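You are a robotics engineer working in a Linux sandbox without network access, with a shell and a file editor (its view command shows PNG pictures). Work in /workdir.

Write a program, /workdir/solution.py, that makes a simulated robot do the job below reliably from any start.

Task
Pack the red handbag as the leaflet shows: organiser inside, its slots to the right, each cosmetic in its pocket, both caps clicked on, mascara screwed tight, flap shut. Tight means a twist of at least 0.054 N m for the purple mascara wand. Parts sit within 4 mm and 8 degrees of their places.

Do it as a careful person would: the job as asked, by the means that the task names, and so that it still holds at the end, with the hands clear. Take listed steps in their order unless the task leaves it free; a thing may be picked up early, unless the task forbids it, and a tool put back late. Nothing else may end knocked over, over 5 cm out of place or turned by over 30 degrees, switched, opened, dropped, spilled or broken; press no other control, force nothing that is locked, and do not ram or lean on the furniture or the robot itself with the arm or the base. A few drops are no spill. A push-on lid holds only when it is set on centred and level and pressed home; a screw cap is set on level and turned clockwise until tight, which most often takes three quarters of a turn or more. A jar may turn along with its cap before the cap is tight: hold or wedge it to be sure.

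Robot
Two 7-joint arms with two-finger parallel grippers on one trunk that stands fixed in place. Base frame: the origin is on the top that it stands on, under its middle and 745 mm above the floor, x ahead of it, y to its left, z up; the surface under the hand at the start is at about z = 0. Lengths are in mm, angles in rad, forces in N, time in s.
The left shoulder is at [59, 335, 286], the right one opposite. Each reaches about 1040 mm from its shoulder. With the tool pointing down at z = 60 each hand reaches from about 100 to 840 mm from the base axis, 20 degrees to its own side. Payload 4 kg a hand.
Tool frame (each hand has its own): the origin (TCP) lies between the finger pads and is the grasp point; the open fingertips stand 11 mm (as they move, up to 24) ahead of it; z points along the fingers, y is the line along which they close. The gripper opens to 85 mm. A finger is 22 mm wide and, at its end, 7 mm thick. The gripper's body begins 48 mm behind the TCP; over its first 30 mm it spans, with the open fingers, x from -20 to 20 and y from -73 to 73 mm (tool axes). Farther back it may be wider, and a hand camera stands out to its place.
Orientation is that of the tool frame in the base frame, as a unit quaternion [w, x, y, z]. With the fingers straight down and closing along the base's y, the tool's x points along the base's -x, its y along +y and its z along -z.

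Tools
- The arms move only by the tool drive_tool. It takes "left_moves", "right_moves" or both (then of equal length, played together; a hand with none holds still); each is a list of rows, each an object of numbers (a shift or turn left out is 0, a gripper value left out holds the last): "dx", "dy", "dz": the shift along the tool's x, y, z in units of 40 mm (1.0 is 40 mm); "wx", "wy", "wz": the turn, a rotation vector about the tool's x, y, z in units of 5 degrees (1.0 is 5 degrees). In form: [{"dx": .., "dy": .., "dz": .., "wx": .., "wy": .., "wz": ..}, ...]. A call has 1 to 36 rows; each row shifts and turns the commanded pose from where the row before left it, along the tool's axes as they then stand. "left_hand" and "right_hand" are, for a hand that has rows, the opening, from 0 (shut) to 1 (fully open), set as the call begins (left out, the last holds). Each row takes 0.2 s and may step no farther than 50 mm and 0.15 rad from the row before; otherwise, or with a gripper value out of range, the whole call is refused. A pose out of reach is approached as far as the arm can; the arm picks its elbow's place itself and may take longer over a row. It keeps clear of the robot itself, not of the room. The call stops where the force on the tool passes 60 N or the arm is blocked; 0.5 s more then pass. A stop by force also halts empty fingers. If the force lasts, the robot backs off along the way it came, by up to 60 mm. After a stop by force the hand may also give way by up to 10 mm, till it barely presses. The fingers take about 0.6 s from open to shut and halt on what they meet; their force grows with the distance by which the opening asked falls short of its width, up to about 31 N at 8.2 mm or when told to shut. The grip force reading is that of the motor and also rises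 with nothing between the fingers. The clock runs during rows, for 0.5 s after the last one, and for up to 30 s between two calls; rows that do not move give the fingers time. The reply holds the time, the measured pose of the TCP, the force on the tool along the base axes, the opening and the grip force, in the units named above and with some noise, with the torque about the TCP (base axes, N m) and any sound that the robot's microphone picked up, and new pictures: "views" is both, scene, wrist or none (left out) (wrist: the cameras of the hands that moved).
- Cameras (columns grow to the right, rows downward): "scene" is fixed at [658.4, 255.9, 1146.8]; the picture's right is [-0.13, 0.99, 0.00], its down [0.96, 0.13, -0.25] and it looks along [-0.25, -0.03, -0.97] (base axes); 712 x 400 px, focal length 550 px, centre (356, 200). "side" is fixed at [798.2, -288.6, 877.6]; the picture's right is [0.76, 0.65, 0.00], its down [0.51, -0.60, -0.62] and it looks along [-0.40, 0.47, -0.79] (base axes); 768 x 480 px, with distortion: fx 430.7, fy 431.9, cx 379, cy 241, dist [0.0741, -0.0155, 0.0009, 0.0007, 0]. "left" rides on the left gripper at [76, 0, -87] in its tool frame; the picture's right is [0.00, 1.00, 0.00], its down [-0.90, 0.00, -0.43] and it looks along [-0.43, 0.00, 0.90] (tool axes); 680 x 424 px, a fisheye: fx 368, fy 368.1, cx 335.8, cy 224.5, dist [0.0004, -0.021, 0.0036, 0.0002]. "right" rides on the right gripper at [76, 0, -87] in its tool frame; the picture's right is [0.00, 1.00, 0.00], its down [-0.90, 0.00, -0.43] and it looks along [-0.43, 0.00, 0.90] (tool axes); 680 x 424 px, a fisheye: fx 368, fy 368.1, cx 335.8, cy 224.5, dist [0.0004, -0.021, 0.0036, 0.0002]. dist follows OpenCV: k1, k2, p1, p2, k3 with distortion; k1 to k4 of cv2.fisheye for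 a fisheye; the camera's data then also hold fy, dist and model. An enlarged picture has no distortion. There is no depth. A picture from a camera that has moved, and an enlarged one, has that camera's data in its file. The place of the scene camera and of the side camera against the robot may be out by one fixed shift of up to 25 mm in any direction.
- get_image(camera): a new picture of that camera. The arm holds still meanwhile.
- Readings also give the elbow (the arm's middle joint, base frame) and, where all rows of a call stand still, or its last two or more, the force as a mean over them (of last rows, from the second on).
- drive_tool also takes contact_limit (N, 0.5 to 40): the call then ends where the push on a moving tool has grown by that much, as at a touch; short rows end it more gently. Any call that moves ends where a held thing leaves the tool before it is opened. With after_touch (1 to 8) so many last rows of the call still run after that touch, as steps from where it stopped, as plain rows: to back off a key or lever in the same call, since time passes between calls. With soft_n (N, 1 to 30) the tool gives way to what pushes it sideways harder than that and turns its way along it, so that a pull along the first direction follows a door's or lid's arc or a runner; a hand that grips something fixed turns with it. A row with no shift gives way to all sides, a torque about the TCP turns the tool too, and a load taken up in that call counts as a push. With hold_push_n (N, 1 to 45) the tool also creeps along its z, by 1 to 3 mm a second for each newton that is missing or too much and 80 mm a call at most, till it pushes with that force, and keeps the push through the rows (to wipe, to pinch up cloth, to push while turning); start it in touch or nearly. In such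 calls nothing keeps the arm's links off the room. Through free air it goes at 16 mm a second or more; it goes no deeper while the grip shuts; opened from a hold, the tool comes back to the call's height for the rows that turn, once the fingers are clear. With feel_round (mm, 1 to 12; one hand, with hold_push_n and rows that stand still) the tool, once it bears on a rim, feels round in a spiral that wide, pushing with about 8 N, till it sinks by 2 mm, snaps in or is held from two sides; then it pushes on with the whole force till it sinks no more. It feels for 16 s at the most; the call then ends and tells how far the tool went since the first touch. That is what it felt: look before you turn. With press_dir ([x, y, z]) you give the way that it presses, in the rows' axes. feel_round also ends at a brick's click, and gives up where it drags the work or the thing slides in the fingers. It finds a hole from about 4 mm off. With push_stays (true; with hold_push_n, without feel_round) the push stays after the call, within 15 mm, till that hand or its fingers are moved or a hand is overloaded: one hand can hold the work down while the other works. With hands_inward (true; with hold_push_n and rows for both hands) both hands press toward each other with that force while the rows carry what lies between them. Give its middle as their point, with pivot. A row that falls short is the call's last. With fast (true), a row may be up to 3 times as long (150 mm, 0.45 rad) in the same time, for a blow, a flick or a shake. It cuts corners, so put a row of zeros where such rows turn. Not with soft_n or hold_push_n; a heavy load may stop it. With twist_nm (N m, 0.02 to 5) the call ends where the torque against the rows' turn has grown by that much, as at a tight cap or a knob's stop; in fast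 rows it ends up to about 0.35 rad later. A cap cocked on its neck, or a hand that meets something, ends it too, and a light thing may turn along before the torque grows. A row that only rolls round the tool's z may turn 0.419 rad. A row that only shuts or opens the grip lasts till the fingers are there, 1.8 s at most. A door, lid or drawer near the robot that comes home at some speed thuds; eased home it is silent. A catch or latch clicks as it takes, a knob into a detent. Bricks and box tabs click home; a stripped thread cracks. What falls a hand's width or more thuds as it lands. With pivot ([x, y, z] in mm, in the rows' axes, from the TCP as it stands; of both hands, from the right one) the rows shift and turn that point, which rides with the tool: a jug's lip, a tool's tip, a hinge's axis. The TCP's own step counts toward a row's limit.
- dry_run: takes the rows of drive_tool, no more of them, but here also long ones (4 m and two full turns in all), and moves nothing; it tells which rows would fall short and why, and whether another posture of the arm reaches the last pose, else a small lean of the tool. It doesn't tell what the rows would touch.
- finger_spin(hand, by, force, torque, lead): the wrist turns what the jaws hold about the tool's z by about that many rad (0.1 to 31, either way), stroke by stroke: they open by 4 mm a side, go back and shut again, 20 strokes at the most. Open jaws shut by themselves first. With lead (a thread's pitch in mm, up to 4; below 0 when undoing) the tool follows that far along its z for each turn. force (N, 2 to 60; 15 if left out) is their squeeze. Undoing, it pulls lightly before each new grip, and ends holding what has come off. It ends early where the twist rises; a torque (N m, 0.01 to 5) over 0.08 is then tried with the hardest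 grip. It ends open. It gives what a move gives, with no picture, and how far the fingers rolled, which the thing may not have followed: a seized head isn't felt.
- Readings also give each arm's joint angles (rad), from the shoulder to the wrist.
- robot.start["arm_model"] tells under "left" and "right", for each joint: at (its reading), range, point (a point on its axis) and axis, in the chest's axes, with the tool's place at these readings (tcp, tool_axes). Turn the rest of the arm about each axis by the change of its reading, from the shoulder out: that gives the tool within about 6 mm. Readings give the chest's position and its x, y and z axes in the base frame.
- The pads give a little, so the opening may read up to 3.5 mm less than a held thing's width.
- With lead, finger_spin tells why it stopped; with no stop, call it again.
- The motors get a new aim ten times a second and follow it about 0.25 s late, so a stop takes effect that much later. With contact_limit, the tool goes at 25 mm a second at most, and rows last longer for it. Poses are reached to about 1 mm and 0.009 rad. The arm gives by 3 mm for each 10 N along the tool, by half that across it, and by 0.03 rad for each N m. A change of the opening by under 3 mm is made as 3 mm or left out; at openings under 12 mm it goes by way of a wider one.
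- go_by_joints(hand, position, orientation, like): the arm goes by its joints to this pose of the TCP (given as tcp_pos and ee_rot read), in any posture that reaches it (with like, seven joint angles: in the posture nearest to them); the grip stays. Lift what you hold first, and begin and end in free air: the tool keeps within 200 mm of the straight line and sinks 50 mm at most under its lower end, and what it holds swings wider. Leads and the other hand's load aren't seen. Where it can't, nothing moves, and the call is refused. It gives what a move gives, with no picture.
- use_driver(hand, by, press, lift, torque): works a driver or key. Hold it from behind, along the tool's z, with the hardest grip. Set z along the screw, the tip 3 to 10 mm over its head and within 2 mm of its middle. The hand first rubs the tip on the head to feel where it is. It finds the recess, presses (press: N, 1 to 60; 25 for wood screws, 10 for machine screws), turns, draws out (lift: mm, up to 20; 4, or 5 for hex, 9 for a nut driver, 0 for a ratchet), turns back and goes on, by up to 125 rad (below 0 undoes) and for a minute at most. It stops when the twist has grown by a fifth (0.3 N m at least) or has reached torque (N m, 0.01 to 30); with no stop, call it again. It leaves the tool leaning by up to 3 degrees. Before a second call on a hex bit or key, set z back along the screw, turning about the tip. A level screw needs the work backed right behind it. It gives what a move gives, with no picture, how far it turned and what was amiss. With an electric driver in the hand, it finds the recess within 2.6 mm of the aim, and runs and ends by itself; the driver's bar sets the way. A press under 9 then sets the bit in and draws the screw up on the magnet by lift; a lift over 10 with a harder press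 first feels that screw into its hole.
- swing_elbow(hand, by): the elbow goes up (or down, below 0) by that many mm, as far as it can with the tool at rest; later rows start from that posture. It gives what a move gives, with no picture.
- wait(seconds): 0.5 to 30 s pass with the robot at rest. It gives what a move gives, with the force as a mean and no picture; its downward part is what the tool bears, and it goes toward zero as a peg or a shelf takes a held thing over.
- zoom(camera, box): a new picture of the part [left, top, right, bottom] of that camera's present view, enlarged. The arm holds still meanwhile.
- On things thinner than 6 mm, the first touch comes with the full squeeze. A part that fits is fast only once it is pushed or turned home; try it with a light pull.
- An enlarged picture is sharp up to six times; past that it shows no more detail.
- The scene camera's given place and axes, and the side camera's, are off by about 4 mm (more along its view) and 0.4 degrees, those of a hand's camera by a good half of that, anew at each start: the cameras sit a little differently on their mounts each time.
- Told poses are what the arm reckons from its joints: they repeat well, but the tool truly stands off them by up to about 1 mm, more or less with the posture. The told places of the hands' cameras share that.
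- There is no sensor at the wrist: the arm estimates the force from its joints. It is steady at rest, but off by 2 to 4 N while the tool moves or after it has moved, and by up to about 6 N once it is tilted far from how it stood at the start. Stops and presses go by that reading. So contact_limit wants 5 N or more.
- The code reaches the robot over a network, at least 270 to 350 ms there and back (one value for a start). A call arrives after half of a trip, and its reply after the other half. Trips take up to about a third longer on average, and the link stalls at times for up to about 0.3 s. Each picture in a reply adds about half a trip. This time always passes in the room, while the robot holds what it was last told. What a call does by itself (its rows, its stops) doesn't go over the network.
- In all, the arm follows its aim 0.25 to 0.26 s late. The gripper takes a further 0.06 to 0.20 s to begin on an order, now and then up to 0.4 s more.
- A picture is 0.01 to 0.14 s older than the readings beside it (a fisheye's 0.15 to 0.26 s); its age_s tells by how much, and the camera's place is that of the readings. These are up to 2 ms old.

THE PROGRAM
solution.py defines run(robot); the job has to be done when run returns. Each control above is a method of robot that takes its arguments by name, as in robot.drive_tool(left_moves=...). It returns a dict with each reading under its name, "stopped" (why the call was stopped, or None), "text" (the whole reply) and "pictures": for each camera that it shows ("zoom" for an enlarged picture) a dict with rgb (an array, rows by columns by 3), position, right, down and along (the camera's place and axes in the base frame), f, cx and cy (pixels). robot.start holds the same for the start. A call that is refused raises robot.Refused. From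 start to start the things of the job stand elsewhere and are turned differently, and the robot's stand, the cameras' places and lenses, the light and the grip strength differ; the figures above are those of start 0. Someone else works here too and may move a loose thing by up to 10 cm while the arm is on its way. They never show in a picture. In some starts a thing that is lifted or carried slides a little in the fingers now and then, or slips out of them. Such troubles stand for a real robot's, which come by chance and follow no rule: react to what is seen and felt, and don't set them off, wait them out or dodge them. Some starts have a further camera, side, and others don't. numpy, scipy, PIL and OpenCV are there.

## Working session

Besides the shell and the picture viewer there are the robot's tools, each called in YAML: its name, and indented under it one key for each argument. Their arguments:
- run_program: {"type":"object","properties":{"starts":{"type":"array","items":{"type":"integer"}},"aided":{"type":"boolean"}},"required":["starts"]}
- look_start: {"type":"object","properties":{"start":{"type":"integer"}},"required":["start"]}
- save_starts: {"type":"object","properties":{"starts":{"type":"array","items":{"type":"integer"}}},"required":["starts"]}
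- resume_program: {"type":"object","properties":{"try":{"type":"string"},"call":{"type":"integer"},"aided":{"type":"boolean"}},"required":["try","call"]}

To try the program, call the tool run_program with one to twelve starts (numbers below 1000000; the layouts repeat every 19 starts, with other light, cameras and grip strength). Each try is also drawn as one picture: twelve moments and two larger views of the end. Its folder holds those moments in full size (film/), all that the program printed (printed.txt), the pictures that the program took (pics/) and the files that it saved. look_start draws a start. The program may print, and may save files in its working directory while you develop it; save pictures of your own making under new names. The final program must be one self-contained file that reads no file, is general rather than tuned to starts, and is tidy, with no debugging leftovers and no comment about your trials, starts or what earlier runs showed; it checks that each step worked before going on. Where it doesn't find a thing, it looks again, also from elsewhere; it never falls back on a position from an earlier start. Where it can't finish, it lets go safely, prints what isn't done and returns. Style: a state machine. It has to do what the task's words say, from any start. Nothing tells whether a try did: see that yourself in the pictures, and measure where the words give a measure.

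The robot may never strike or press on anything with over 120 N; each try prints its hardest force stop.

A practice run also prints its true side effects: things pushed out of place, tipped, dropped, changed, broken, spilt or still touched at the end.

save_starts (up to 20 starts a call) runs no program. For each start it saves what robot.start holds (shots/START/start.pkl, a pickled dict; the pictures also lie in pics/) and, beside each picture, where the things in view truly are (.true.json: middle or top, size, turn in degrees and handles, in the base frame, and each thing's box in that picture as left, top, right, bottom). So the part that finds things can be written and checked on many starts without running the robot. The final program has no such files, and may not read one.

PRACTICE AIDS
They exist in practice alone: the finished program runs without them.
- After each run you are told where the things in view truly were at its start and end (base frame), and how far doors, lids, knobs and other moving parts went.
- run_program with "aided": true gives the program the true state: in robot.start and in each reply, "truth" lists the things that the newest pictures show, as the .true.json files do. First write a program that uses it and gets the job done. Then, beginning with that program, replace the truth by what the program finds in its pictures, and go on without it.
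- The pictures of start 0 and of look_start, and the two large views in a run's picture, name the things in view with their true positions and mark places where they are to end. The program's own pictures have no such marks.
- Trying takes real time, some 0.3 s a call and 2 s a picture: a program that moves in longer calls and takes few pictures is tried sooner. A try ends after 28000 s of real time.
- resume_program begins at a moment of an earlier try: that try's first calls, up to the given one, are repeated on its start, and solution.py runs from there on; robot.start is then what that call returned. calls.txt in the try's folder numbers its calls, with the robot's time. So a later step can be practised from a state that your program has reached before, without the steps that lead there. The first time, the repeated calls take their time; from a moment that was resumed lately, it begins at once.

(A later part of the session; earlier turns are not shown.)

```bash
cd /workdir; cat src/f_job.py
```

```text
# ---------------------------------------------------------------- the job

ORDER = (ORGANISER, PERFUME, MASCARA, LIPSTICK, PERFUME_CAP, LIPSTICK_CAP, WAND, COMPACT, CARTON, SERUM)
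# Points in the board's frame from over which the board and the table round it can be seen.
SWEEP = [(10, 260, 0), (70, -290, 0), (-170, -250, 0), (-190, -110, 0), (210, -60, 0), (-60, -470, 0), (210, 260, 0),
         (20, 30, 0), (-90, 400, 0), (-240, 130, 0)]
FOUND, TRIES = 0.55, 8
# The twists to tighten the wand to, stroke by stroke, in N m: 0.054 and a margin for the reading. The push holds its tube.
TWISTS, SCREW_PUSH = (0.14, 0.13, 0.12, 0.11, 0.1, 0.09, 0.09), 32.0


class State(Enum):
    (SURVEY, CALIBRATE, CHOOSE, FIND, GRASP, SET_DOWN, INSERT, PRESS, SCREW, TIGHTEN, CHECK, CENTRE, SHUT, LATCH,
     RECOVER, LEAVE, END) = range(17)


class Job:
    """The state machine: each state has a method of its name, which gives the next state or raises Trouble."""

    def __init__(self, robot):
        self.robot = robot
        self.world = World([Arm(robot, side).shoulder for side in PARKS])
        self.places = self.world.places
        self.hands = [Hand(robot, side, self.world) for side in PARKS]
        self.planner = Planner(self.world, self.hands)
        self.hand, self.thing, self.plan = self.hands[0], ORGANISER, None
        self.views, self.sure, self.packed = [], set(), []
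        self.calibrated = self.delivered = self.clicked = self.closed = False
        self.failed, self.troubles, self.datum = None, 0, 0.0

    def run(self):
        state = State.SURVEY
        while state is not State.END:
            try:
                state = getattr(self, state.name.lower())()
            except Trouble as trouble:
                print(f"{state.name.lower()}: {trouble}")
                if state is not State.RECOVER:
                    self.failed = state
                self.troubles += 1
                state = State.RECOVER if self.troubles < TRIES else State.LEAVE
        undone = [thing.name for thing in ORDER if thing not in self.packed] + ["flap"] * (not self.closed)
        print(f"Not done: {', '.join(undone)}." if undone else "The handbag is packed and shut.")

    # ------------------------------------------------------------ places

    def due(self):
        """The next thing to pack."""
        return next((thing for thing in ORDER if thing not in self.packed), None)

    def seat(self, thing):
        """Where the thing belongs."""
        if thing is ORGANISER:
            return self.places[BAG].shifted(BAG_FLOOR * UP)
        if thing in POCKETS:
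            return self.places[ORGANISER] @ Place([0.0, POCKETS[thing], POCKET_FLOOR])
        body, height = SEATS[thing]
        return self.seat(body).shifted(height * UP)

    @staticmethod
    def entry(thing):
        """How far over its seat the thing first meets what it goes into or onto."""
        if thing in SEATS:
            return SEATS[thing][0].length - SEATS[thing][1]
        return RIM - BAG_FLOOR if thing is ORGANISER else DECK - POCKET_FLOOR

    def place_organiser(self, place):
        self.places[ORGANISER] = place
        self.places.update({thing: self.seat(thing) for thing in self.packed if thing is not ORGANISER})

    def outline(self, thing):
        return self.places[thing].out(thing.corners)

    # ------------------------------------------------------------ looking

    def use(self, hand):
        if hand is not self.hand:
            self.hand.park()
            self.hand = hand
        return hand

    def regard(self, point, eyes, psi=None, hands=None):
        """Bring a hand's camera to one of the eyes to see the point; gives that hand, or None."""
        for hand in hands or sorted(self.hands, key=lambda hand: hand is not self.hand):
            for eye in eyes:
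                pose = hand.vantage(eye, point, hand.radial(point) + hand.twist(hand.pose) if psi is None else psi)
                if pose:
                    self.use(hand).travel(pose, None if hand.thing else WIDE)
                    return hand
        return None

    def overlook(self, point, psi=None, hands=None, height=440.0):
        """A picture from high over the point, in a list that is empty where no hand gets there."""
        asides = [0.0] + [length * heading(k * QUARTER) for length in (70.0, 150.0) for k in range(4)]
        eyes = [at_height(point, z) + aside for aside in asides for z in (height, height + 60.0)]
        hand = self.regard(at_height(point, 30.0), eyes, psi, hands)
        return [hand.look()] if hand else []

    def face(self, bag):
        """Give the work to the hand that is nearer to the bag, and take the bag to stand square to the room."""
        if not self.calibrated:
            self.hands.sort(key=lambda hand: apart(hand.shoulder, bag.origin))
            for hand in self.hands:
                hand.front = heading(bag.yaw) * np.sign(heading(bag.yaw) @ bag.origin)

    def sight_bag(self, guesses):
        """Find the bag from over each of these places in turn."""
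        self.places.pop(BAG, None)
        for guess in guesses:
            self.face(guess)
            front = self.hand.front
            views = self.overlook(guess.origin + about_z(bearing(front)) @ [15, 40, 0], bearing(front), self.hands[:1], 480.0)
            place, score = self.world.search(views, BAG, [guess] * self.calibrated)
            if score > FOUND:
                self.places[BAG] = place
                self.face(place)
                return views
        raise Trouble("the handbag is not to be seen")

    def likely(self, thing):
        """Where the thing may well be: in the board's place for it, or in its own once it has been brought there."""
        rests = [self.places[BOARD] @ Place(RESTS[thing])] if thing in RESTS else []
        return rests + [self.seat(thing)] if self.delivered else rests

    def hunt(self, missing, views, points):
        """Search the views for the missing things, and look from over these points until all are found."""
        newest = len(views)
        for point in [None] + points:
            if point is not None:
                more = self.overlook(point)
                views, newest = views + more, len(more)
            results = {}
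            while missing and newest:
                for thing in missing:
                    results[thing] = results.get(thing) or self.world.search(views, thing, self.likely(thing), newest)
                best = max(results, key=lambda thing: results[thing][1])
                if results[best][1] < FOUND:
                    break
                self.places[best] = results[best][0]
                missing.remove(best)
                results = {thing: result for thing, result in results.items() if thing.colour != best.colour}
            if not missing:
                break

    def inspect(self, thing):
        """Make sure of a loose thing's place and posture from two sides."""
        place = self.places[thing]
        middle, views = place.out(thing.middle), []
        upper = np.maximum(self.outline(thing), [-np.inf, -np.inf, middle[2] + 0.4 * np.ptp(self.outline(thing)[:, 2])])
        axis = bearing(place.axis) if lying(place) else self.hand.radial(middle) + QUARTER
        for side in (axis, axis + np.pi):
            eyes = [middle + distance * (np.sin(slope) * heading(side + aside) + np.cos(slope) * UP)
                    for slope in (0.6, 0.35) for aside in (0.0, -0.45, 0.45, -0.9, 0.9) for distance in (290.0, 400.0)]
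            eyes = [eye for eye in eyes if self.world.visible(eye, upper, [thing]).mean() > 0.7]
            hand = self.regard(middle, eyes)
            if hand:
                views.append(hand.zoom(middle + (thing.radius + 35.0) * np.r_[np.eye(3), -np.eye(3)]))
        place, score = self.world.search(views, thing, self.likely(thing) + [place])
        if views and score < FOUND:
            del self.places[thing]
            raise Trouble(f"the {thing.name} is not where it seemed to be")
        if views:
            self.places[thing] = self.world.oriented(views, thing, self.world.refit(views, thing, place)[0])

    def settle_board(self, views):
        """Correct the board's place by the things that stand in its places, and theirs by the board's."""
        board, shifts = self.places[BOARD], []
        for thing, view in ((thing, view) for thing in self.sure for view in views):
            rest = board @ Place(RESTS[thing])
            place, share = self.world.refit([view], thing, self.world.centred(view, thing, rest))
            if share > 0.5:
                shifts.append(place.origin - rest.origin)
        if len(shifts) > 2:
            board = self.places[BOARD] = board.shifted(np.median(shifts, 0))
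        self.places.update({thing: board @ Place(RESTS[thing]) for thing in self.sure | {STAND}})

    def confirm(self, view, thing, least_share=0.2):
        """Refine the thing's place from a close picture."""
        place, share = self.world.refit([view], thing, self.places[thing], (6.0, 3.0, 1.5, 0.7))
        if share < least_share or share < 0.7 and self.world.borne_out([view], thing, place) < 0.45:
            raise Trouble(f"the {thing.name} is no longer where it was")
        if thing is ORGANISER:
            self.place_organiser(place)
        self.places[thing] = place

    # ------------------------------------------------------------ states that look

    def survey(self):
        """Find the bag, the board and every thing, first where the board has a place for it."""
        guesses = []
        for hand in self.hands:
            hand.park()
        for name in {"scene", "side"} & set(self.robot.start["pictures"]):
            picture = self.hand.ask("get_image", camera=name)["pictures"][name]
            guesses.append(self.world.search([View(picture, Camera(picture))], BAG))
        guesses = [place for place, score in sorted(guesses, key=lambda guess: -guess[1]) if score > 0.3]
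        self.views = self.sight_bag(guesses + [Place([380.0, y, 0.0]) for y in (300.0, 0.0, -300.0)])
        board = self.places[BOARD] = self.places[BAG] @ Place([-10.0, 0.0, 0.0])
        for point in board.out(SWEEP[:2]):
            self.views += self.overlook(point, board.yaw)
        board = self.places[BOARD] = self.world.refit(self.views, BOARD, board, (8.0, 4.0, 2.0, 1.0))[0]
        self.places.update({thing: board @ Place(rest) for thing, rest in RESTS.items()} | {LEAFLET: board})
        self.sure = {thing for thing in ORDER[1:] if self.world.borne_out(self.views, thing, self.places[thing]) > 0.45}
        missing = [thing for thing in ORDER if thing not in self.sure]
        for thing in missing:
            self.places.pop(thing, None)
        self.hunt(missing, self.views, list(board.out(SWEEP[2:])))
        return State.CALIBRATE if ORGANISER in self.places else State.FIND

    def calibrate(self):
        """Learn how the working hand's camera sits on its mount, from three sides of the organiser."""
        hand, place, views = self.use(self.hands[0]), self.places[ORGANISER], []
        for twist in (1.3, 0.0, -1.3):
            psi = hand.radial(place.origin) + twist
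            hand.travel(hand.cleared(Place.hand(place.origin + 208.0 * UP - 40.0 * heading(psi), psi), WIDE), WIDE)
            views.append(hand.zoom(place.out(ORGANISER.corners), margin=25))
            if self.world.borne_out(views[-1:], ORGANISER, place, 15.0) < 0.6:
                raise Trouble("the organiser is no longer where it was")
        place = self.world.oriented(views + self.views, ORGANISER, self.world.search(views[1:2], ORGANISER, [place])[0])
        place, share = self.world.refit(views, ORGANISER, place, (6.0, 4.0, 2.0, 1.0, 0.6), [3.0] * 3 + [0.006] * 3)
        if share < 0.6:
            hand.camera.mount[:] = 0.0
            raise Trouble("the pictures of the organiser do not agree")
        self.places[ORGANISER], self.calibrated = place, True
        views = [view for view in self.views if view.camera is hand.camera]
        for thing in (BAG, BOARD):
            self.places[thing] = self.world.refit(views, thing, self.places[thing], (5.0, 2.5, 1.2))[0]
        self.settle_board(views)
        self.sure.add(ORGANISER)
        return State.CHOOSE

    def choose(self):
        self.failed, self.troubles, self.planner = None, 0, Planner(self.world, self.hands)
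        self.hands[0].sounds.clear()
        self.thing, self.delivered = self.due(), False
        if self.thing is None:
            return State.SHUT
        return State.GRASP if self.thing in self.sure else State.FIND

    def find(self):
        """Find the thing anew: near where it was, then all over the table."""
        thing, board = self.thing, self.places[BOARD]
        if self.failed is not None or thing not in self.places:
            last = self.places.pop(thing, self.hand.pose).origin
            points = sorted(board.out(SWEEP), key=lambda point: apart(point, last))
            homes = [place.origin for place in self.likely(thing) if apart(place.origin, last) > 100.0]
            self.hunt([thing], [], [last] + homes + points)
        if thing not in self.places:
            raise Trouble(f"the {thing.name} is not to be seen")
        if not self.calibrated:
            return State.CALIBRATE
        seat, place = self.seat(thing), self.places[thing]
        if upright(place) and np.linalg.norm(place.origin - seat.origin) < (12.0 if thing is ORGANISER else 5.0):
            return self.after_insertion()
        self.inspect(thing)
        self.sure.add(thing)
        return State.GRASP

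    def check(self):
        """See that the thing sits in its place, or feel for its top where the picture leaves a doubt."""
        thing, hand = self.thing, self.use(self.hands[0])
        seat = self.seat(thing)
        self.places[thing] = seat
        if thing is not ORGANISER:
            hand.travel(hand.cleared(Place.hand(at_height(seat.origin, 215.0), seat.yaw + thing.holds[0][1]), WIDE), WIDE)
            view = hand.zoom(self.outline(ORGANISER), self.outline(thing))
            self.confirm(view, ORGANISER)
            self.places[thing] = seat = self.seat(thing)
            if self.world.borne_out([view], thing, seat, 1.5) < 0.45:
                self.gauge()
                self.touch_top(thing, most=2.0)
                hand.withdraw()
            self.packed.append(thing)
        return State.CENTRE if thing in (ORGANISER, WAND, SERUM) else State.CHOOSE

    # ------------------------------------------------------------ states that handle

    def grasp(self):
        """Take up the thing that is due or, if no hand can get at it, one that is in the way."""
        thing = self.thing = self.due()
        place = self.places[thing]
        if isinstance(thing, Slab) and upright(place) and np.cos(place.yaw - self.places[BAG].yaw) < 0:
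            self.places[thing] = place @ ABOUT_TURN
        plan = self.plan = self.planner.plan(thing, self.places[thing])
        if plan is None and self.failed is State.GRASP:
            plan = self.plan = self.planner.unblock(thing, self.packed)
        if plan is None:
            raise Trouble(f"no hand can get at the {thing.name}")
        thing = self.thing = plan.thing
        hand = self.use(plan.hand)
        hand.travel(plan.pose.backed(Planner.HOVER), plan.opening)
        view = hand.zoom(self.outline(thing), margin=25)
        self.confirm(view, thing, 0.5 if thing is ORGANISER else 0.2)
        correction = self.places[thing] @ plan.source.inverse()
        pose = correction @ plan.pose
        hand.move(pose.backed(30.0), step=5.0, contact_limit=2.5 * TOUCH)
        if hand.feel(pose) > 2.5:
            raise Trouble(f"the fingers met something on their way to the {thing.name}")
        hand.take(thing, plan.width)
        hand.move(*[correction @ pose for pose in plan.way_out], step=20.0)
        return State.INSERT if plan.direct else State.SET_DOWN

    def set_down(self):
        """Leave the thing on a free part of the board, from where it can be taken up better."""
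        thing, hand, landing = self.thing, self.hand, self.plan.landing
        hand.travel(landing.shifted(35.0 * UP) @ hand.hold.inverse())
        hand.check_hold(hand.zoom(self.outline(thing), margin=40))
        hand.move(landing.shifted(12.0 * UP) @ hand.hold.inverse(), step=15.0)
        hand.feel(landing.shifted(-4.0 * UP) @ hand.hold.inverse(), 2.0)
        hand.release(12.0)
        self.places[thing] = landing
        hand.go(hand.pose.backed(60.0), step=20.0)
        return State.GRASP

    def over(self, target, height):
        """The hand's pose that has its load this high over the target."""
        hand, goal = self.hand, target.shifted(height * UP)
        if isinstance(hand.thing, Turned):
            turn = target.yaw + hand.thing.holds[0][1] - (goal @ hand.hold.inverse()).psi
            goal = Place(goal.origin, about_z(turn) @ goal.axes)
        return goal @ hand.hold.inverse()

    def line_up(self):
        """Bring the load down to just over its place, with an eye on both; gives that place."""
        thing, hand, entry = self.thing, self.hand, self.entry(self.thing)
        if thing is ORGANISER:
            hand.travel(hand.cleared(self.over(self.seat(thing) @ Place([-60.0, 0.0, 0.0]), 147.0), hand.opening))
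            view = hand.zoom(self.outline(thing), self.places[BAG].out(BAG.rim[0]))
            hand.check_hold(view)
            self.confirm(view, BAG)
            hand.move(hand.pose.shifted(self.places[BAG].axes @ [60.0, 0.0, 0.0]))
            return self.seat(thing)
        hand.travel(self.over(self.seat(thing), CRUISE - self.seat(thing).origin[2]))
        view = hand.zoom(self.outline(thing), self.outline(ORGANISER))
        hand.check_hold(view)
        if abs(hand.pose.axis[2]) > 0.9:  # Leaning fingers hide the organiser.
            self.confirm(view, ORGANISER)
        hand.move(self.over(self.seat(thing), entry + 20.0), step=20.0)
        target = self.seat(thing)
        view = hand.zoom(self.outline(thing), target.out(np.array([[-35, -45, 25], [35, 45, 25], [35, -45, 25], [-35, 45, 25]])))
        hand.check_hold(view)
        place, share = self.world.refit([view], ORGANISER, self.places[ORGANISER], (2.0, 1.0, 0.6))
        if share > 0.4:
            self.place_organiser(place)
        return self.seat(thing)

    def insert(self):
        """Lower the organiser into the bag, a part into its pocket, or a cap or the wand onto its body."""
        thing, hand, entry = self.thing, self.hand, self.entry(self.thing)
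        self.delivered = True
        target = self.line_up()
        hand.sounds.clear()
        for gap in (10.0, 3.0):
            hand.move(self.over(target, entry + gap), step=10.0)
        goal = self.over(target, -3.0)
        lowest = (100.0 if thing is COMPACT else 94.0) + tip_reach(hand.width)
        goal = goal.raised_to(max(goal.origin[2], lowest))
        deep_enough = max(goal.origin[2] + 3.0, self.over(target, entry - 10.0 if thing in POCKETS else 10.0).origin[2])
        hand.feel(goal, 3.0)
        if hand.pose.origin[2] > deep_enough and thing is not ORGANISER:
            hand.drive([np.zeros(6)] * 3, hold_push_n=8.0, feel_round=3.0, press_dir=(-UP @ hand.pose.axes).tolist())
            hand.ease()
            hand.feel(hand.pose.raised_to(goal.origin[2]), 3.0)
        if hand.pose.origin[2] > deep_enough:
            raise Trouble(f"the {thing.name} does not go in")
        hand.release(20.0 if thing is ORGANISER else 4.5)
        self.places[thing] = target
        hand.move(hand.pose.raised_to(CRUISE + 25.0), step=20.0)
        return self.after_insertion()

    def after_insertion(self):
        return State.SCREW if self.thing is WAND else State.PRESS if self.thing in SEATS else State.CHECK

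    def tips_at(self, thing, height, opening=0.0):
        """The hand as it is turned, upright, with its fingertips this high over the top of the seated thing."""
        top = (self.places[thing] if thing is ORGANISER else self.seat(thing)).out(thing.length * UP)
        return Place.hand(top + (self.datum + height + tip_reach(opening)) * UP, self.hand.pose.psi)

    def proud(self, thing):
        """How far the shut fingertips are over where the top of the seated thing should be."""
        return self.hand.pose.origin[2] - self.tips_at(thing, 0.0).origin[2]

    def touch_top(self, thing, least=-1.9, most=7.0):
        """Set the shut fingertips on the thing's top, which has to stand proud by an amount in this range."""
        self.hand.move(self.tips_at(thing, 9.0), step=15.0)
        self.hand.feel(self.tips_at(thing, least - 1.2), 2.0)
        if not least < self.proud(thing) < most:
            self.delivered &= thing is not self.thing or self.proud(thing) > least
            raise Trouble(f"the top of the {thing.name} is not felt where it should be")

    def gauge(self):
        """Learn on the top of the organiser's tab by how much the hand's told height is off; ends over the thing."""
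        hand, self.datum = self.use(self.hands[0]), 0.0
        seat = self.seat(self.thing)
        above = [Place.hand(at_height(place.origin, CRUISE + 25.0), seat.yaw + self.thing.holds[0][1])
                 for place in (self.places[ORGANISER], seat)]
        hand.travel(above[0])
        hand.grip(0.0)
        self.touch_top(ORGANISER, -7.0)
        self.datum = self.proud(ORGANISER)
        hand.move(*above, step=25.0)
        return hand

    def press(self):
        """Press a cap home with the fingertips until it clicks."""
        thing, hand = self.thing, self.gauge()
        self.touch_top(thing)
        hand.bear(18.0)
        if not hand.heard("snap", "click"):
            hand.bear(30.0)
        home = self.proud(thing) < (2.0 if hand.heard("snap", "click") else 0.5)
        hand.withdraw()
        if not home:
            raise Trouble(f"the {thing.name} has not clicked on")
        return State.CHECK

    def screw(self):
        """Run the wand down between the pads."""
        hand, stroke = self.gauge(), 4.6
        hand.grip(24.0)
        for _ in range(5):
            hand.rewind(stroke)
            for height in (-7.0, -9.0):
                hand.move(self.tips_at(WAND, height, 16.0), step=15.0)
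            if abs(hand.grip(0.0) - WAND.holds[0][2]) > 3.5:
                self.delivered = hand.opening > 2.0
                raise Trouble("the wand is not between the fingers")
            hand.bear(8.0)
            hand.roll(stroke, hold_push_n=8.0)
            hand.ease()
            hand.grip(24.0)
            hand.move(self.tips_at(WAND, -6.0, 16.0), step=10.0)
        return State.TIGHTEN

    def tighten(self):
        """Turn the wand by its top, under a push that keeps the tube from turning, until it has twice borne the twist."""
        hand, stroke, borne = self.hand, 2.4, 0
        hand.move(self.tips_at(WAND, 14.0), step=15.0)
        hand.grip(0.0)
        for twist in TWISTS:
            hand.rewind(stroke)
            self.touch_top(WAND)
            down = self.proud(WAND) < 1.8
            hand.bear(SCREW_PUSH)
            borne += not hand.roll(stroke, 0.2, hold_push_n=SCREW_PUSH, twist_nm=twist) and down
            hand.ease()
            hand.move(self.tips_at(WAND, 14.0), step=15.0)
            if borne == 2:
                return State.CHECK
        raise Trouble("the wand does not come tight")

    def centre(self):
        """Measure the organiser against the bag, and shift it by its tab until it sits in the middle."""
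        hand = self.use(self.hands[0])
        for _ in range(4):
            bag = self.places[BAG]
            hand.travel(hand.cleared(Place.hand(bag.out([-35.0, 0.0, 250.0]), bag.yaw, 0.25), WIDE), WIDE)
            view = hand.zoom(bag.out(BAG.rim[0]), self.outline(ORGANISER))
            self.confirm(view, BAG)
            self.confirm(view, ORGANISER, 0.3)
            place, seat = self.places[ORGANISER], self.seat(ORGANISER)
            if np.linalg.norm((place.out(ORGANISER.corners) - seat.out(ORGANISER.corners)), axis=1).max() < 2.0:
                self.packed += [ORGANISER] * (ORGANISER not in self.packed)
                return State.CHOOSE
            tab = Place.hand([0.0, 0.0, ORGANISER.length - 8.0 + tip_reach(8.0)], 0.0)
            hand.travel((place @ tab).backed(25.0), 17.0)
            if hand.feel(place @ tab, 3.0) > 2.0 or abs(hand.grip(0.0) - ORGANISER.holds[0][2]) > 3.5:
                raise Trouble("the organiser's tab is not between the fingers")
            hand.move(seat @ place.inverse() @ hand.pose, step=1.0)
            hand.grip(15.0)
            self.place_organiser(seat)
        raise Trouble("the organiser does not stay in the middle of the bag")

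    @staticmethod
    def flap_path(aside):
        """The hand's poses, in the bag's frame, that lever the flap up by its lip and tip it over its hinge."""
        path = []
        for angle in np.radians(np.arange(176, 73, -2)):
            along, down = FLAP_LONG + 11.0 * abs(np.cos(angle)), np.interp(np.degrees(angle), [55, 90, 172], [62, 44, 26])
            path.append(Place.hand(HINGE + rotvec([0, -angle, 0]) @ [along, aside, -down], 0.0).backed(tip_reach(50.0)))
        return [path[0].backed(90.0), path[0].backed(55.0)] + path

    def shut(self):
        ways = [(hand, self.flap_path(aside)) for hand in self.hands for aside in (0.0, -70.0, 70.0)]
        ways = [(hand, path) for hand, path in ways if hand.reaches(*[self.places[BAG] @ pose for pose in path[::9] + path[2:3]])
                and self.world.room(hand_shape(50).skin, [self.places[BAG] @ pose for pose in path[:3]], [BAG]) > 12.0]
        if not ways:
            raise Trouble("no hand can get behind the flap")
        hand, path = ways[self.troubles // 2 % len(ways)]
        self.use(hand).travel(self.places[BAG] @ path[0], 50.0)
        path = [self.places[BAG] @ pose for pose in path]
        hand.move(path[1])
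        if hand.feel(path[2], 5.0) > 3.0:
            raise Trouble("the fingers met something behind the flap")
        hand.sounds.clear()
        hand.follow(path[3:], rest=8)
        hand.go(hand.aloft(hand.pose))
        self.clicked = hand.heard("click")
        return State.LATCH

    def latch(self):
        """See that the flap is down; unless its catch was heard to take, press it and feel that it is home."""
        views = self.overlook(self.places[BAG].origin, self.places[BAG].yaw)
        bag = self.places.pop(BAG)
        down = self.world.borne_out(views, SHUT_BAG, bag, 10.0) > max(0.6, self.world.borne_out(views, BAG, bag, 10.0))
        self.places[BAG] = bag
        if not down:
            raise Trouble("the flap is not down")
        if not self.clicked:
            top = bag @ Place.hand([25.0, 0.0, HINGE[2] + 2.5 + tip_reach(0.0) + self.datum], 0.0)
            hand = self.use(self.hands[0])
            hand.travel(top.backed(45.0), 0.0)
            hand.sounds.clear()
            hand.feel(top.backed(-5.0), 3.0)
            hand.bear(15.0)
            home = hand.heard("click") or abs(hand.pose.origin[2] - top.origin[2]) < 2.5
            hand.withdraw()
            if not home:
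                raise Trouble("the flap has not caught")
        self.closed = True
        return State.LEAVE

    # ------------------------------------------------------------ ways out

    def recover(self):
        """Get clear, look at the bag again, and go back to the state that fits what is now held and known."""
        hand = self.hand
        hand.withdraw()
        if self.failed is State.SURVEY:
            return State.SURVEY
        if self.failed is State.SHUT:
            return State.LATCH
        if self.failed is State.GRASP and self.plan:
            self.planner.failures.append(self.plan)
        if self.failed in (State.INSERT, State.PRESS, State.SCREW, State.TIGHTEN, State.CHECK, State.CENTRE, State.LATCH):
            bag = self.places[BAG]
            try:
                views = self.sight_bag([bag, self.places[BOARD]])
            finally:
                self.places.setdefault(BAG, bag)
            if ORGANISER in self.packed:
                guess = self.places[BAG] @ bag.inverse() @ self.places[ORGANISER]
                self.place_organiser(guess)
                self.place_organiser(self.world.refit(views, ORGANISER, guess, (8.0, 4.0, 2.0, 1.0))[0])
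        if hand.thing and self.failed is State.SET_DOWN:
            self.planner.divert(self.plan)
        if hand.thing:
            return State.INSERT if self.plan.direct else State.SET_DOWN
        if self.failed is State.LATCH:
            return State.SHUT
        return State.CENTRE if self.failed is State.CENTRE and self.thing in self.packed else State.FIND

    def carry_aside(self):
        hand = self.hand
        for spot in self.planner.spots(hand.thing)[:1] if hand.thing else ():
            landing = self.world.resting(hand.thing, self.places[hand.thing].axes, spot, BOARD_TOP)
            hand.travel(landing.shifted(20.0 * UP) @ hand.hold.inverse())

    def leave(self):
        """Put down what is still held, and take the hand away, as far as each can be done."""
        for step in (self.hand.withdraw, self.carry_aside, self.hand.put_down, self.hand.withdraw, self.hand.park):
            try:
                step()
            except Trouble as trouble:
                print(f"leave: {trouble}")
        return State.END


def run(robot):
    Job(robot).run()
```

```bash
cd /workdir; cat src/e_hands.py
```

```text
# ---------------------------------------------------------------- hands

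PARKS = {"left": Place.hand([285, 600, 400], 0.8), "right": Place.hand([300, -420, 380], -0.3)}
CRUISE, BERTH, WIDE, TOUCH = 150.0, 25.0, 85.0, 6.0


class Hand(Arm):
    """An arm with its camera and its load, which keeps clear of what is known to be on the table."""

    def __init__(self, robot, side, world):
        super().__init__(robot, side)
        picture = robot.start["pictures"][side]
        self.world, self.camera = world, Camera(picture)
        self.lens = self.pose.inverse() @ Place(picture["position"], np.transpose([picture[k] for k in CAMERA_AXES]))
        self.thing, self.hold, self.width, self.parked = None, None, 0.0, False

    def call(self, name, **arguments):
        super().call(name, **arguments)
        if self.thing:
            self.world.places[self.thing] = self.pose @ self.hold
            if self.opening < self.width - 3.0:
                thing, self.thing = self.thing, None
                raise Trouble(f"the {thing.name} slipped out of the fingers")

    def view(self, picture):
        return View(picture, self.camera, [(hand_shape(round(self.opening), False), self.pose)])

    def look(self):
        view = self.view(self.ask("get_image", camera=self.side)["pictures"][self.side])
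        self.world.balance(view)
        return view

    def zoom(self, *groups, margin=14):
        """An enlarged picture of these groups of points."""
        lens = self.pose @ self.lens
        whole = View({**self.camera.picture, "position": lens.origin, **dict(zip(CAMERA_AXES, lens.axes.T))}, self.camera)
        pixels = whole.project(np.concatenate(groups))
        low, high = np.maximum(pixels.min(0) - margin, 0), np.minimum(pixels.max(0) + margin, [whole.width, whole.height])
        if (high - low).min() < 2 * margin:
            return self.look()
        return self.view(self.ask("zoom", camera=self.side, box=[*low.tolist(), *high.tolist()])["pictures"]["zoom"])

    def bulk(self, opening):
        """Points on the hand and its load, in the tool's frame."""
        points = hand_shape(round(opening)).skin
        return np.concatenate([points, self.hold.out(self.thing.skin)]) if self.thing else points

    def room(self, points, *poses):
        return self.world.room(points, poses, [self.thing])

    def cleared(self, pose, opening):
        """The pose, raised until the hand is well clear of everything."""
        while self.room(self.bulk(opening), pose) < 12.0 and pose.origin[2] < 450:
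            pose = pose.shifted(15.0 * UP)
        return pose

    def can_visit(self, pose):
        return self.reaches(pose, pose.raised_to(max(pose.origin[2], CRUISE + 45.0)))

    def vantage(self, eye, point, psi):
        """A pose, turned to about psi, that has the camera at eye and the point in the clear part of its picture."""
        for turn in sorted(np.radians(np.arange(-180, 180, 15)), key=abs):
            for lean in (0.3, 0.0, 0.55):
                pose = Place.hand(eye, psi + turn, lean).nudged(np.r_[-self.lens.origin, 0, 0, 0])
                x, y, z = (pose @ self.lens).within(point)
                if abs(x) < 0.7 * z and -0.42 * z < y < 0.15 * z and self.may_reach(pose):
                    if self.room(self.bulk(WIDE), pose, pose.shifted(40 * UP)) > 20.0 and self.can_visit(pose):
                        return pose
        return None

    def move(self, *goals, **options):
        if not self.go(*goals, **options):
            raise Trouble(f"the {self.side} hand was held up on its way")

    def aloft(self, pose):
        """The pose, raised as far into the free air as the arm may take it."""
        higher = [pose.raised_to(z) for z in (360.0, 330.0, 300.0, 270.0) if z > pose.origin[2]]
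        return next(filter(self.reaches, higher), pose)

    def route(self, goal, points):
        """The corners of the lowest way across to over the goal that is clear for these points on the hand."""
        best = (np.inf, None)
        for floor in np.arange(CRUISE + 15.0, 350.0, 30.0):
            ends = [pose.shifted(max(0.0, floor - pose.out(points)[:, 2].min()) * UP) for pose in (self.pose, goal)]
            corners = [pose.shifted(max(0.0, floor - pose.out(points)[:, 2].min()) * UP) for pose in self.swing(*ends)]
            corners = ends[:1] + corners + ends[1:]
            swept = np.concatenate([pose.out(points) for pose in ends[:1] + between(corners, 15.0)])
            crowding = sum(BERTH - room for room in self.world.clearances(swept, [self.thing, self.world.trunk], BERTH))
            best = min(best, (crowding + floor / 100, corners), key=lambda entry: entry[0])
            if crowding < 0.5:
                break
        return best[1]

    def hop(self, goal, opening=None):
        """Get to a goal that rows can't reach, by the joints and through the free air."""
        self.go(self.aloft(self.pose))
        try:
            self.jump(self.aloft(goal))
        except Refusal:  # An upper arm that has rolled over can only be righted where it stands upright.
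            near = Place.hand(at_height(self.shoulder + 300.0 * heading(self.radial(self.pose.origin)), 360.0), self.pose.psi)
            self.move(near)
            self.jump(near)
            self.jump(self.aloft(goal))
        self.move(goal, opening=opening)

    def draw_in(self, top):
        """Go up nearer to the shoulder, where the arm can't go straight up to this pose."""
        inward = -70.0 * heading(self.radial(top.origin))
        way = [self.pose, self.pose.shifted(inward), top.shifted(inward)]
        if self.world.room(self.bulk(self.opening), way, [self.thing, self.world.trunk]) < 1.0:
            raise Trouble(f"the {self.side} hand has no room to rise")
        self.move(*way[1:])

    def travel(self, goal, opening=None):
        """Go up, across and down to the goal."""
        points = np.concatenate([self.bulk(width) for width in (self.opening, opening) if width is not None])
        first, *corners = self.route(goal, points)
        while self.off(first) > 3.0 and self.falls_short(self.go(first)):
            self.draw_in(first)
            first, *corners = self.route(goal, points)
        self.parked, way = False, between([self.pose] + corners)
        if self.prepare(way)[1] or self.falls_short(self.follow(way, opening=opening)):
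            self.hop(corners[-1], opening)
        self.raise_elbow(150.0)
        if self.off(goal) > 3.0 and self.falls_short(self.go(goal)):
            self.hop(goal)

    def falls_short(self, arrived):
        """Whether the last move ended out of the arm's reach; one that was stopped is a trouble."""
        if not arrived and self.reading["stopped"]:
            raise Trouble(f"the {self.side} hand was stopped on its way")
        return not arrived

    def withdraw(self):
        """Let go of what isn't carried, and get out and up from wherever the hand is."""
        if self.lift > TOUCH:
            self.ease()
        if not self.thing and self.read("gripper_force") > 5.0 and self.opening > 2.0:
            self.grip(self.opening + 6.0)
        lowest = self.pose.out(self.bulk(self.opening))[:, 2].min()
        if lowest < CRUISE:
            out = self.pose if self.thing else self.pose.backed(40.0)
            self.go(out, out.raised_to(max(out.origin[2], self.pose.origin[2] + CRUISE - lowest)), step=25.0)

    def park(self):
        if not self.parked:
            self.travel(PARKS[self.side])
            self.raise_elbow()
            self.parked = True
            if self.sag() > 80.0:
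                with suppress(Refusal):
                    self.hop(PARKS[self.side])

    def feel(self, goal, step=4.0):
        """Move to the goal, but stop at a touch; tell how far short of it the hand ended."""
        self.go(goal, step=step, contact_limit=TOUCH)
        return float(np.linalg.norm(self.pose.origin - goal.origin))

    def take(self, thing, width):
        """Shut the jaws on the thing."""
        if not width - 4.5 < self.grip(0.0) < width + 2.5:
            self.grip(width + 10.0)
            raise Trouble(f"the {thing.name} is not between the fingers")
        self.thing, self.width = thing, self.opening
        self.hold = self.pose.inverse() @ self.world.places[thing]

    def release(self, spare):
        self.thing = None
        self.grip(self.width + spare)

    def put_down(self):
        """Lower the load, if there is one, until it touches, and let go."""
        if self.thing:
            self.feel(self.pose.shifted(-(self.pose.out(self.bulk(self.opening))[:, 2].min() + 4.0) * UP), 3.0)
            self.release(12.0)

    def check_hold(self, view):
        """Find where the load now sits between the pads; a slide or a tilt has to fit clearly better than none."""
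        thing, pads, held = self.thing, self.pose.backed(7.0 - tip_reach(self.width)), self.pose @ self.hold
        patches, best = self.world.patches([view], thing, held), (0.3, held)
        for slide, tilt in ((0, 0), (4, 0), (9, 0), (15, 0), (-5, 0), (-11, 0), (0, -0.1), (0, 0.1), (0, -0.28), (0, 0.28)):
            guess = pads.nudged([0, 0, slide, 0, tilt, 0]) @ pads.inverse() @ held
            spread = [0.5 if slide else 1.2, 1.2, 3.0 if slide else 0.4, 0.01, 0.08 if tilt else 0.012, 0.01]
            place, share = self.world.fit([view], thing, guess, pads, spread, (3.0, 1.5, 1.0, 0.6))
            score = (share + self.world.agreement(patches, place, 0.0)) / 2 - 0.08 * bool(slide) - 0.14 * bool(tilt)
            best = max(best, (score, place), key=lambda entry: entry[0])
        self.hold, self.world.places[thing] = self.pose.inverse() @ best[1], best[1]

    def roll(self, angle, step=0.33, **options):
        """Turn clockwise about the fingers; tell whether nothing stopped that."""
        rows = int(np.ceil(abs(angle) / step)) or 1
        return self.drive([[0, 0, 0, 0, 0, angle / rows]] * rows + [np.zeros(6)], **options)

    def rewind(self, stroke):
        """Roll to where a stroke of this angle begins that lies in the middle of the wrist's range."""
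        self.roll(self.sign * self.read("joint angles")[6] - stroke / 2)

    def bear(self, force):
        """Push along the fingers with this force."""
        self.drive([np.zeros(6)] * 6, hold_push_n=force)

    def ease(self):
        """Take the push off."""
        self.drive([np.r_[(0.32 * max(self.lift, 0.0) + 1.0) * UP @ self.pose.axes, 0, 0, 0], np.zeros(6), np.zeros(6)])


# ---------------------------------------------------------------- grasps

class Grasp:
    """A way to hold a thing: the hand's pose, the width between the pads and how awkward it is."""

    def __init__(self, pose, width, cost, direct=False):
        self.pose, self.width, self.cost, self.direct = pose, width, cost, direct
        self.thing = self.source = self.hand = self.opening = self.way_out = self.landing = None


def alike(pose, other, angle):
    """Whether two poses are turned alike, within this angle."""
    return bool((pose.axes * other.axes).sum(0).min() > np.cos(angle))


def can_stand(thing, hold):
    """Whether the thing can be stood on the board out of this hold."""
    return thing is not WAND and hold.axis[2] <= 0.0


def standing_grasps(thing, place, psi):
    """From above or at a lean; psi is the turn that the hand will have when it packs the thing."""
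    round_ = isinstance(thing, Turned)
    for number, (point, turn, width) in enumerate(thing.holds):
        tips = place.out(thing.middle) + about_z(place.yaw) @ (np.array(point, float) - thing.middle)
        for extra in np.radians(np.arange(-180, 180, 15)) if round_ else (0.0, np.pi):
            for lean in np.radians([0, -9, 9, -18, 18, -30, 30, -45, 45]):
                pose = Place.hand(tips, (psi if round_ else place.yaw + turn) + extra, lean).backed(tip_reach(width))
                direct = upright(place) and number == 0 and lean == 0 and (round_ or extra == 0)
                yield Grasp(pose, width, 0.1 * abs(extra) + (0.0 if direct else 2.0 + 0.3 * number + abs(lean)), direct)


def lying_grasps(thing, place):
    """Across its body, leaning toward its head so that it can be stood up; or, for a box or a plain tube, by its ends."""
    body, round_, axis = thing.body, isinstance(thing, Turned), bearing(place.axis)
    floor = place.out(thing.middle)[2] - thing.half[0] if round_ else place.out(thing.corners)[:, 2].min()
    width = 2 * body.half[0 if round_ or abs(place.axes[2, 0]) < 0.5 else 1]
    for (side, sign), lean, tilt, along in product(((0.0, -1.0), (np.pi, 1.0)), np.radians([45, 36, 54, 28, 15, 0]),
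                                                   np.radians([0, -10, 10, -20, 20] if round_ else [0]), (0.0, 0.5, -0.3)):
        tips = place.out((max(11.0, body.place.origin[2] - 5.0) + along * body.half[2]) * UP)
        pose = Place(tips, rotvec(tilt * place.axis) @ Place.hand(tips, axis + side, sign * lean).axes).backed(tip_reach(width))
        low = min(pose.out(hand_shape(round(w), False).skin)[:, 2].min() for w in (width, width + 8))
        deeper = min(4.0, (low - floor - 2.0) / -pose.axis[2])
        if deeper > 0.5 - 5.0 * np.tan(lean):
            yield Grasp(pose.backed(-deeper), width, 2.0 + abs(lean - np.pi / 4) + 2 * abs(tilt) + 1.2 * bool(along),
                        thing is WAND and lean > 0.7 and tilt == along == 0)
    if not round_ or len(thing.sections) == 1:
        for side, aside in product((-QUARTER, QUARTER), (0.0, -3.5, 3.5, -7.0, 7.0)):
            tips = at_height(place.out(thing.middle), floor + 3.0) + aside * heading(axis + side)
            yield Grasp(Place.hand(tips, axis + side).backed(tip_reach(thing.length)), thing.length, 2.5 + 0.05 * abs(aside))


class Planner:
    """Chooses how a thing is taken up and, where it can't be packed from that grasp, where it is set down first."""

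    HOVER, DETOUR = 70.0, 2.5

    def __init__(self, world, hands):
        self.world, self.hands = world, hands
        self.failures, self.missed, self.cleared = [], [], []

    def wariness(self, grasp, hand):
        """What it adds to a grasp's cost that grasps like it have failed."""
        return sum(0.5 * alike(other.pose, grasp.pose, 0.2) + 0.4 * (abs(other.pose.axes[:, 1] @ grasp.pose.axes[:, 1]) > 0.98)
                   for other in self.failures if other.hand is hand and other.width == grasp.width)

    def plan(self, thing, place, limit=np.inf, to_pack=True):
        """The least awkward grasp that works, or None."""
        psi = self.world.places[BAG].yaw + thing.holds[0][1]
        options = list(product(lying_grasps(thing, place) if lying(place) else standing_grasps(thing, place, psi), self.hands))
        costs = [grasp.cost + (hand is not self.hands[0]) * (1.0 + 2.0 * grasp.direct) + self.wariness(grasp, hand)
                 for grasp, hand in options]
        best = None
        for number in np.argsort(costs):
            if costs[number] >= limit:
                break
            grasp, hand = options[number]
            grasp = Grasp(grasp.pose, grasp.width, costs[number], to_pack and grasp.direct and hand is self.hands[0])
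            if self.work_out(grasp, hand, thing, place, limit):
                best, limit = grasp, grasp.cost
        return best

    def unblock(self, thing, packed):
        """A grasp that takes one of the thing's loose neighbours away to make room, or None."""
        places = self.world.places
        gaps = {other: apart(place.out(other.middle), places[thing].out(thing.middle))
                for other, place in self.world.others([thing, *packed, *self.cleared]) if other in (*POCKETS, *SEATS)}
        for other in sorted(gaps, key=gaps.get):
            grasp = gaps[other] < 120.0 and self.plan(other, places[other], to_pack=False)
            if grasp:
                self.cleared.append(other)
                return grasp
        return None

    def work_out(self, grasp, hand, thing, place, limit):
        """Fill in the grasp's details and tell whether it can be done at less than this cost."""
        pose, hover, hold = grasp.pose, grasp.pose.backed(self.HOVER), grasp.pose.inverse() @ place
        if not hand.may_reach(pose) or not (grasp.direct or can_stand(thing, hold) or grasp.cost + self.DETOUR < limit):
            return False
        way_in = [pose.backed(8.0), hover, hover.shifted(170.0 * UP)]
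        rooms = {}
        for spare in (14.0, 8.0):
            opening = min(WIDE, grasp.width + spare)
            skin = hand_shape(round(opening)).skin
            if self.world.room(skin, [pose], [thing], 2.0) > 1.0:
                rooms[opening] = min(self.world.room(skin, way_in, [thing], 8.0), spare / 2 + 1.0)
        if not rooms:
            return False
        grasp.thing, grasp.source, grasp.hand, grasp.opening = thing, place, hand, max(rooms, key=rooms.get)
        grasp.cost += 0.03 * (8.0 - rooms[grasp.opening]) ** 2 + 0.5 * max(0.0, abs(hand.twist(pose)) - 2.0)
        if rooms[grasp.opening] < 1.5 or grasp.cost >= limit:
            return False
        grasp.way_out = self.way_out(thing, grasp, hold)
        if grasp.way_out is None or not (hand.reaches(pose, grasp.way_out[-1]) and hand.can_visit(hover)):
            return False
        grasp.cost += 0.5 * (len(grasp.way_out) > 1)
        if not grasp.direct:
            grasp.landing = self.landing(hand, thing, hold, grasp.width, [np.eye(3)])
            if grasp.landing is None and not upright(place) and grasp.cost + self.DETOUR < limit:
                grasp.cost += self.DETOUR
                turns = [0.0] if lying(place) else [-QUARTER, QUARTER]
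                tilts = [rotvec(turn * pose.axes[:, 1]) @ place.axes for turn in turns]
                grasp.landing = self.landing(hand, thing, hold, grasp.width, tilts)
        return (grasp.direct or grasp.landing is not None) and grasp.cost < limit

    def way_out(self, thing, grasp, hold):
        """Poses that lead straight up with the load, or first sideways from under what overhangs it."""
        hand, load = hand_shape(round(grasp.width)).skin, hold.out(thing.skin)
        rise = CRUISE - grasp.pose.out(np.concatenate([hand, load]))[:, 2].min()
        slides = [length * heading(a * np.pi / 4) for length in (50.0, 110.0) for a in range(8)]
        for slide in [None] + slides:
            low = [] if slide is None else [grasp.pose.shifted(5.0 * UP + share * slide) for share in (0.0, 0.3, 1.0)]
            high = [([grasp.pose] + low)[-1].shifted(up * UP) for up in (15.0, rise)]
            if (self.world.room(hand, low + high, [thing], 2.0) > 1.5 and self.world.room(load, low[1:], [thing], 2.0) > 0.5
                    and self.world.room(load, high, [thing, BOARD, STAND], 2.0) > 1.5):
                return low[::2] + high[-1:]
        return None

    def spots(self, thing):
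        """A few points on the board with much room round them."""
        board = self.world.places[BOARD]
        flat = np.mgrid[-120:121:20, -340:341:20, BOARD_TOP:BOARD_TOP + 1].reshape(3, -1).T
        points, found = board.out(flat), []
        columns = points + np.outer([10, 60, 120, 190], UP)[:, None]
        rooms = [other.distance(place.within(columns)).min(0) for other, place in self.world.others([thing, BOARD])]
        rooms += [np.hypot(*(flat - rest).T[:2]) + 10.0 for rest in RESTS.values()]
        rooms = np.minimum(np.min(rooms + [(BOARD.half - np.abs(flat[:, :2])).min(1) + 20.0], 0), 90.0)
        rooms -= 0.02 * np.hypot(*(points - self.world.places[thing].origin).T[:2])
        for number in np.argsort(rooms)[::-1]:
            if len(found) < 4 and rooms[number] > 30.0 and all(apart(points[number], p) > 70.0 for p in found):
                found.append(points[number])
        return found

    def landing(self, hand, thing, hold, width, tilts):
        """A place on the board, with one of these tilts, where the hand can leave the thing nearer to being packed."""
        skin, yaw = hand_shape(round(min(WIDE, width + 14.0))).skin, self.world.places[BAG].yaw
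        if not can_stand(thing, hold) and any(tilt[2, 2] > 0.9 for tilt in tilts):
            return None
        for spot in self.spots(thing):
            places = [self.world.resting(thing, about_z(yaw + turn) @ tilt, spot, BOARD_TOP)
                      for tilt in tilts for turn in np.radians(np.arange(0, 360, 20))]
            for place in sorted(places, key=lambda p: abs(hand.twist(p @ hold.inverse()))):
                pose = place @ hold.inverse()
                around = [pose.shifted(150.0 * UP), pose.shifted(12.0 * UP), pose.backed(30.0), pose.backed(60.0)]
                if (hand.may_reach(pose) and not any(alike(pose, other, 0.5) for other in self.missed)
                        and self.world.room(skin, [pose], [thing]) > 1.0
                        and self.world.room(skin, around, [thing], 10.0) > 9.0
                        and self.world.room(thing.skin, [place.shifted(up * UP) for up in (15, 110)], [thing], 12.0) > 10.0
                        and hand.reaches(pose, around[0], around[-1]) and self.plan(thing, place, 1.0 if upright(place) else 4.0)):
                    return place
        return None

    def divert(self, grasp):
        """Give a grasp whose landing was not reached another one, or else the place where the thing was taken up."""
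        hand = grasp.hand
        self.missed.append(grasp.landing @ hand.hold.inverse())
        grasp.landing = self.landing(hand, grasp.thing, hand.hold, grasp.width, [grasp.landing.axes]) or grasp.source
```

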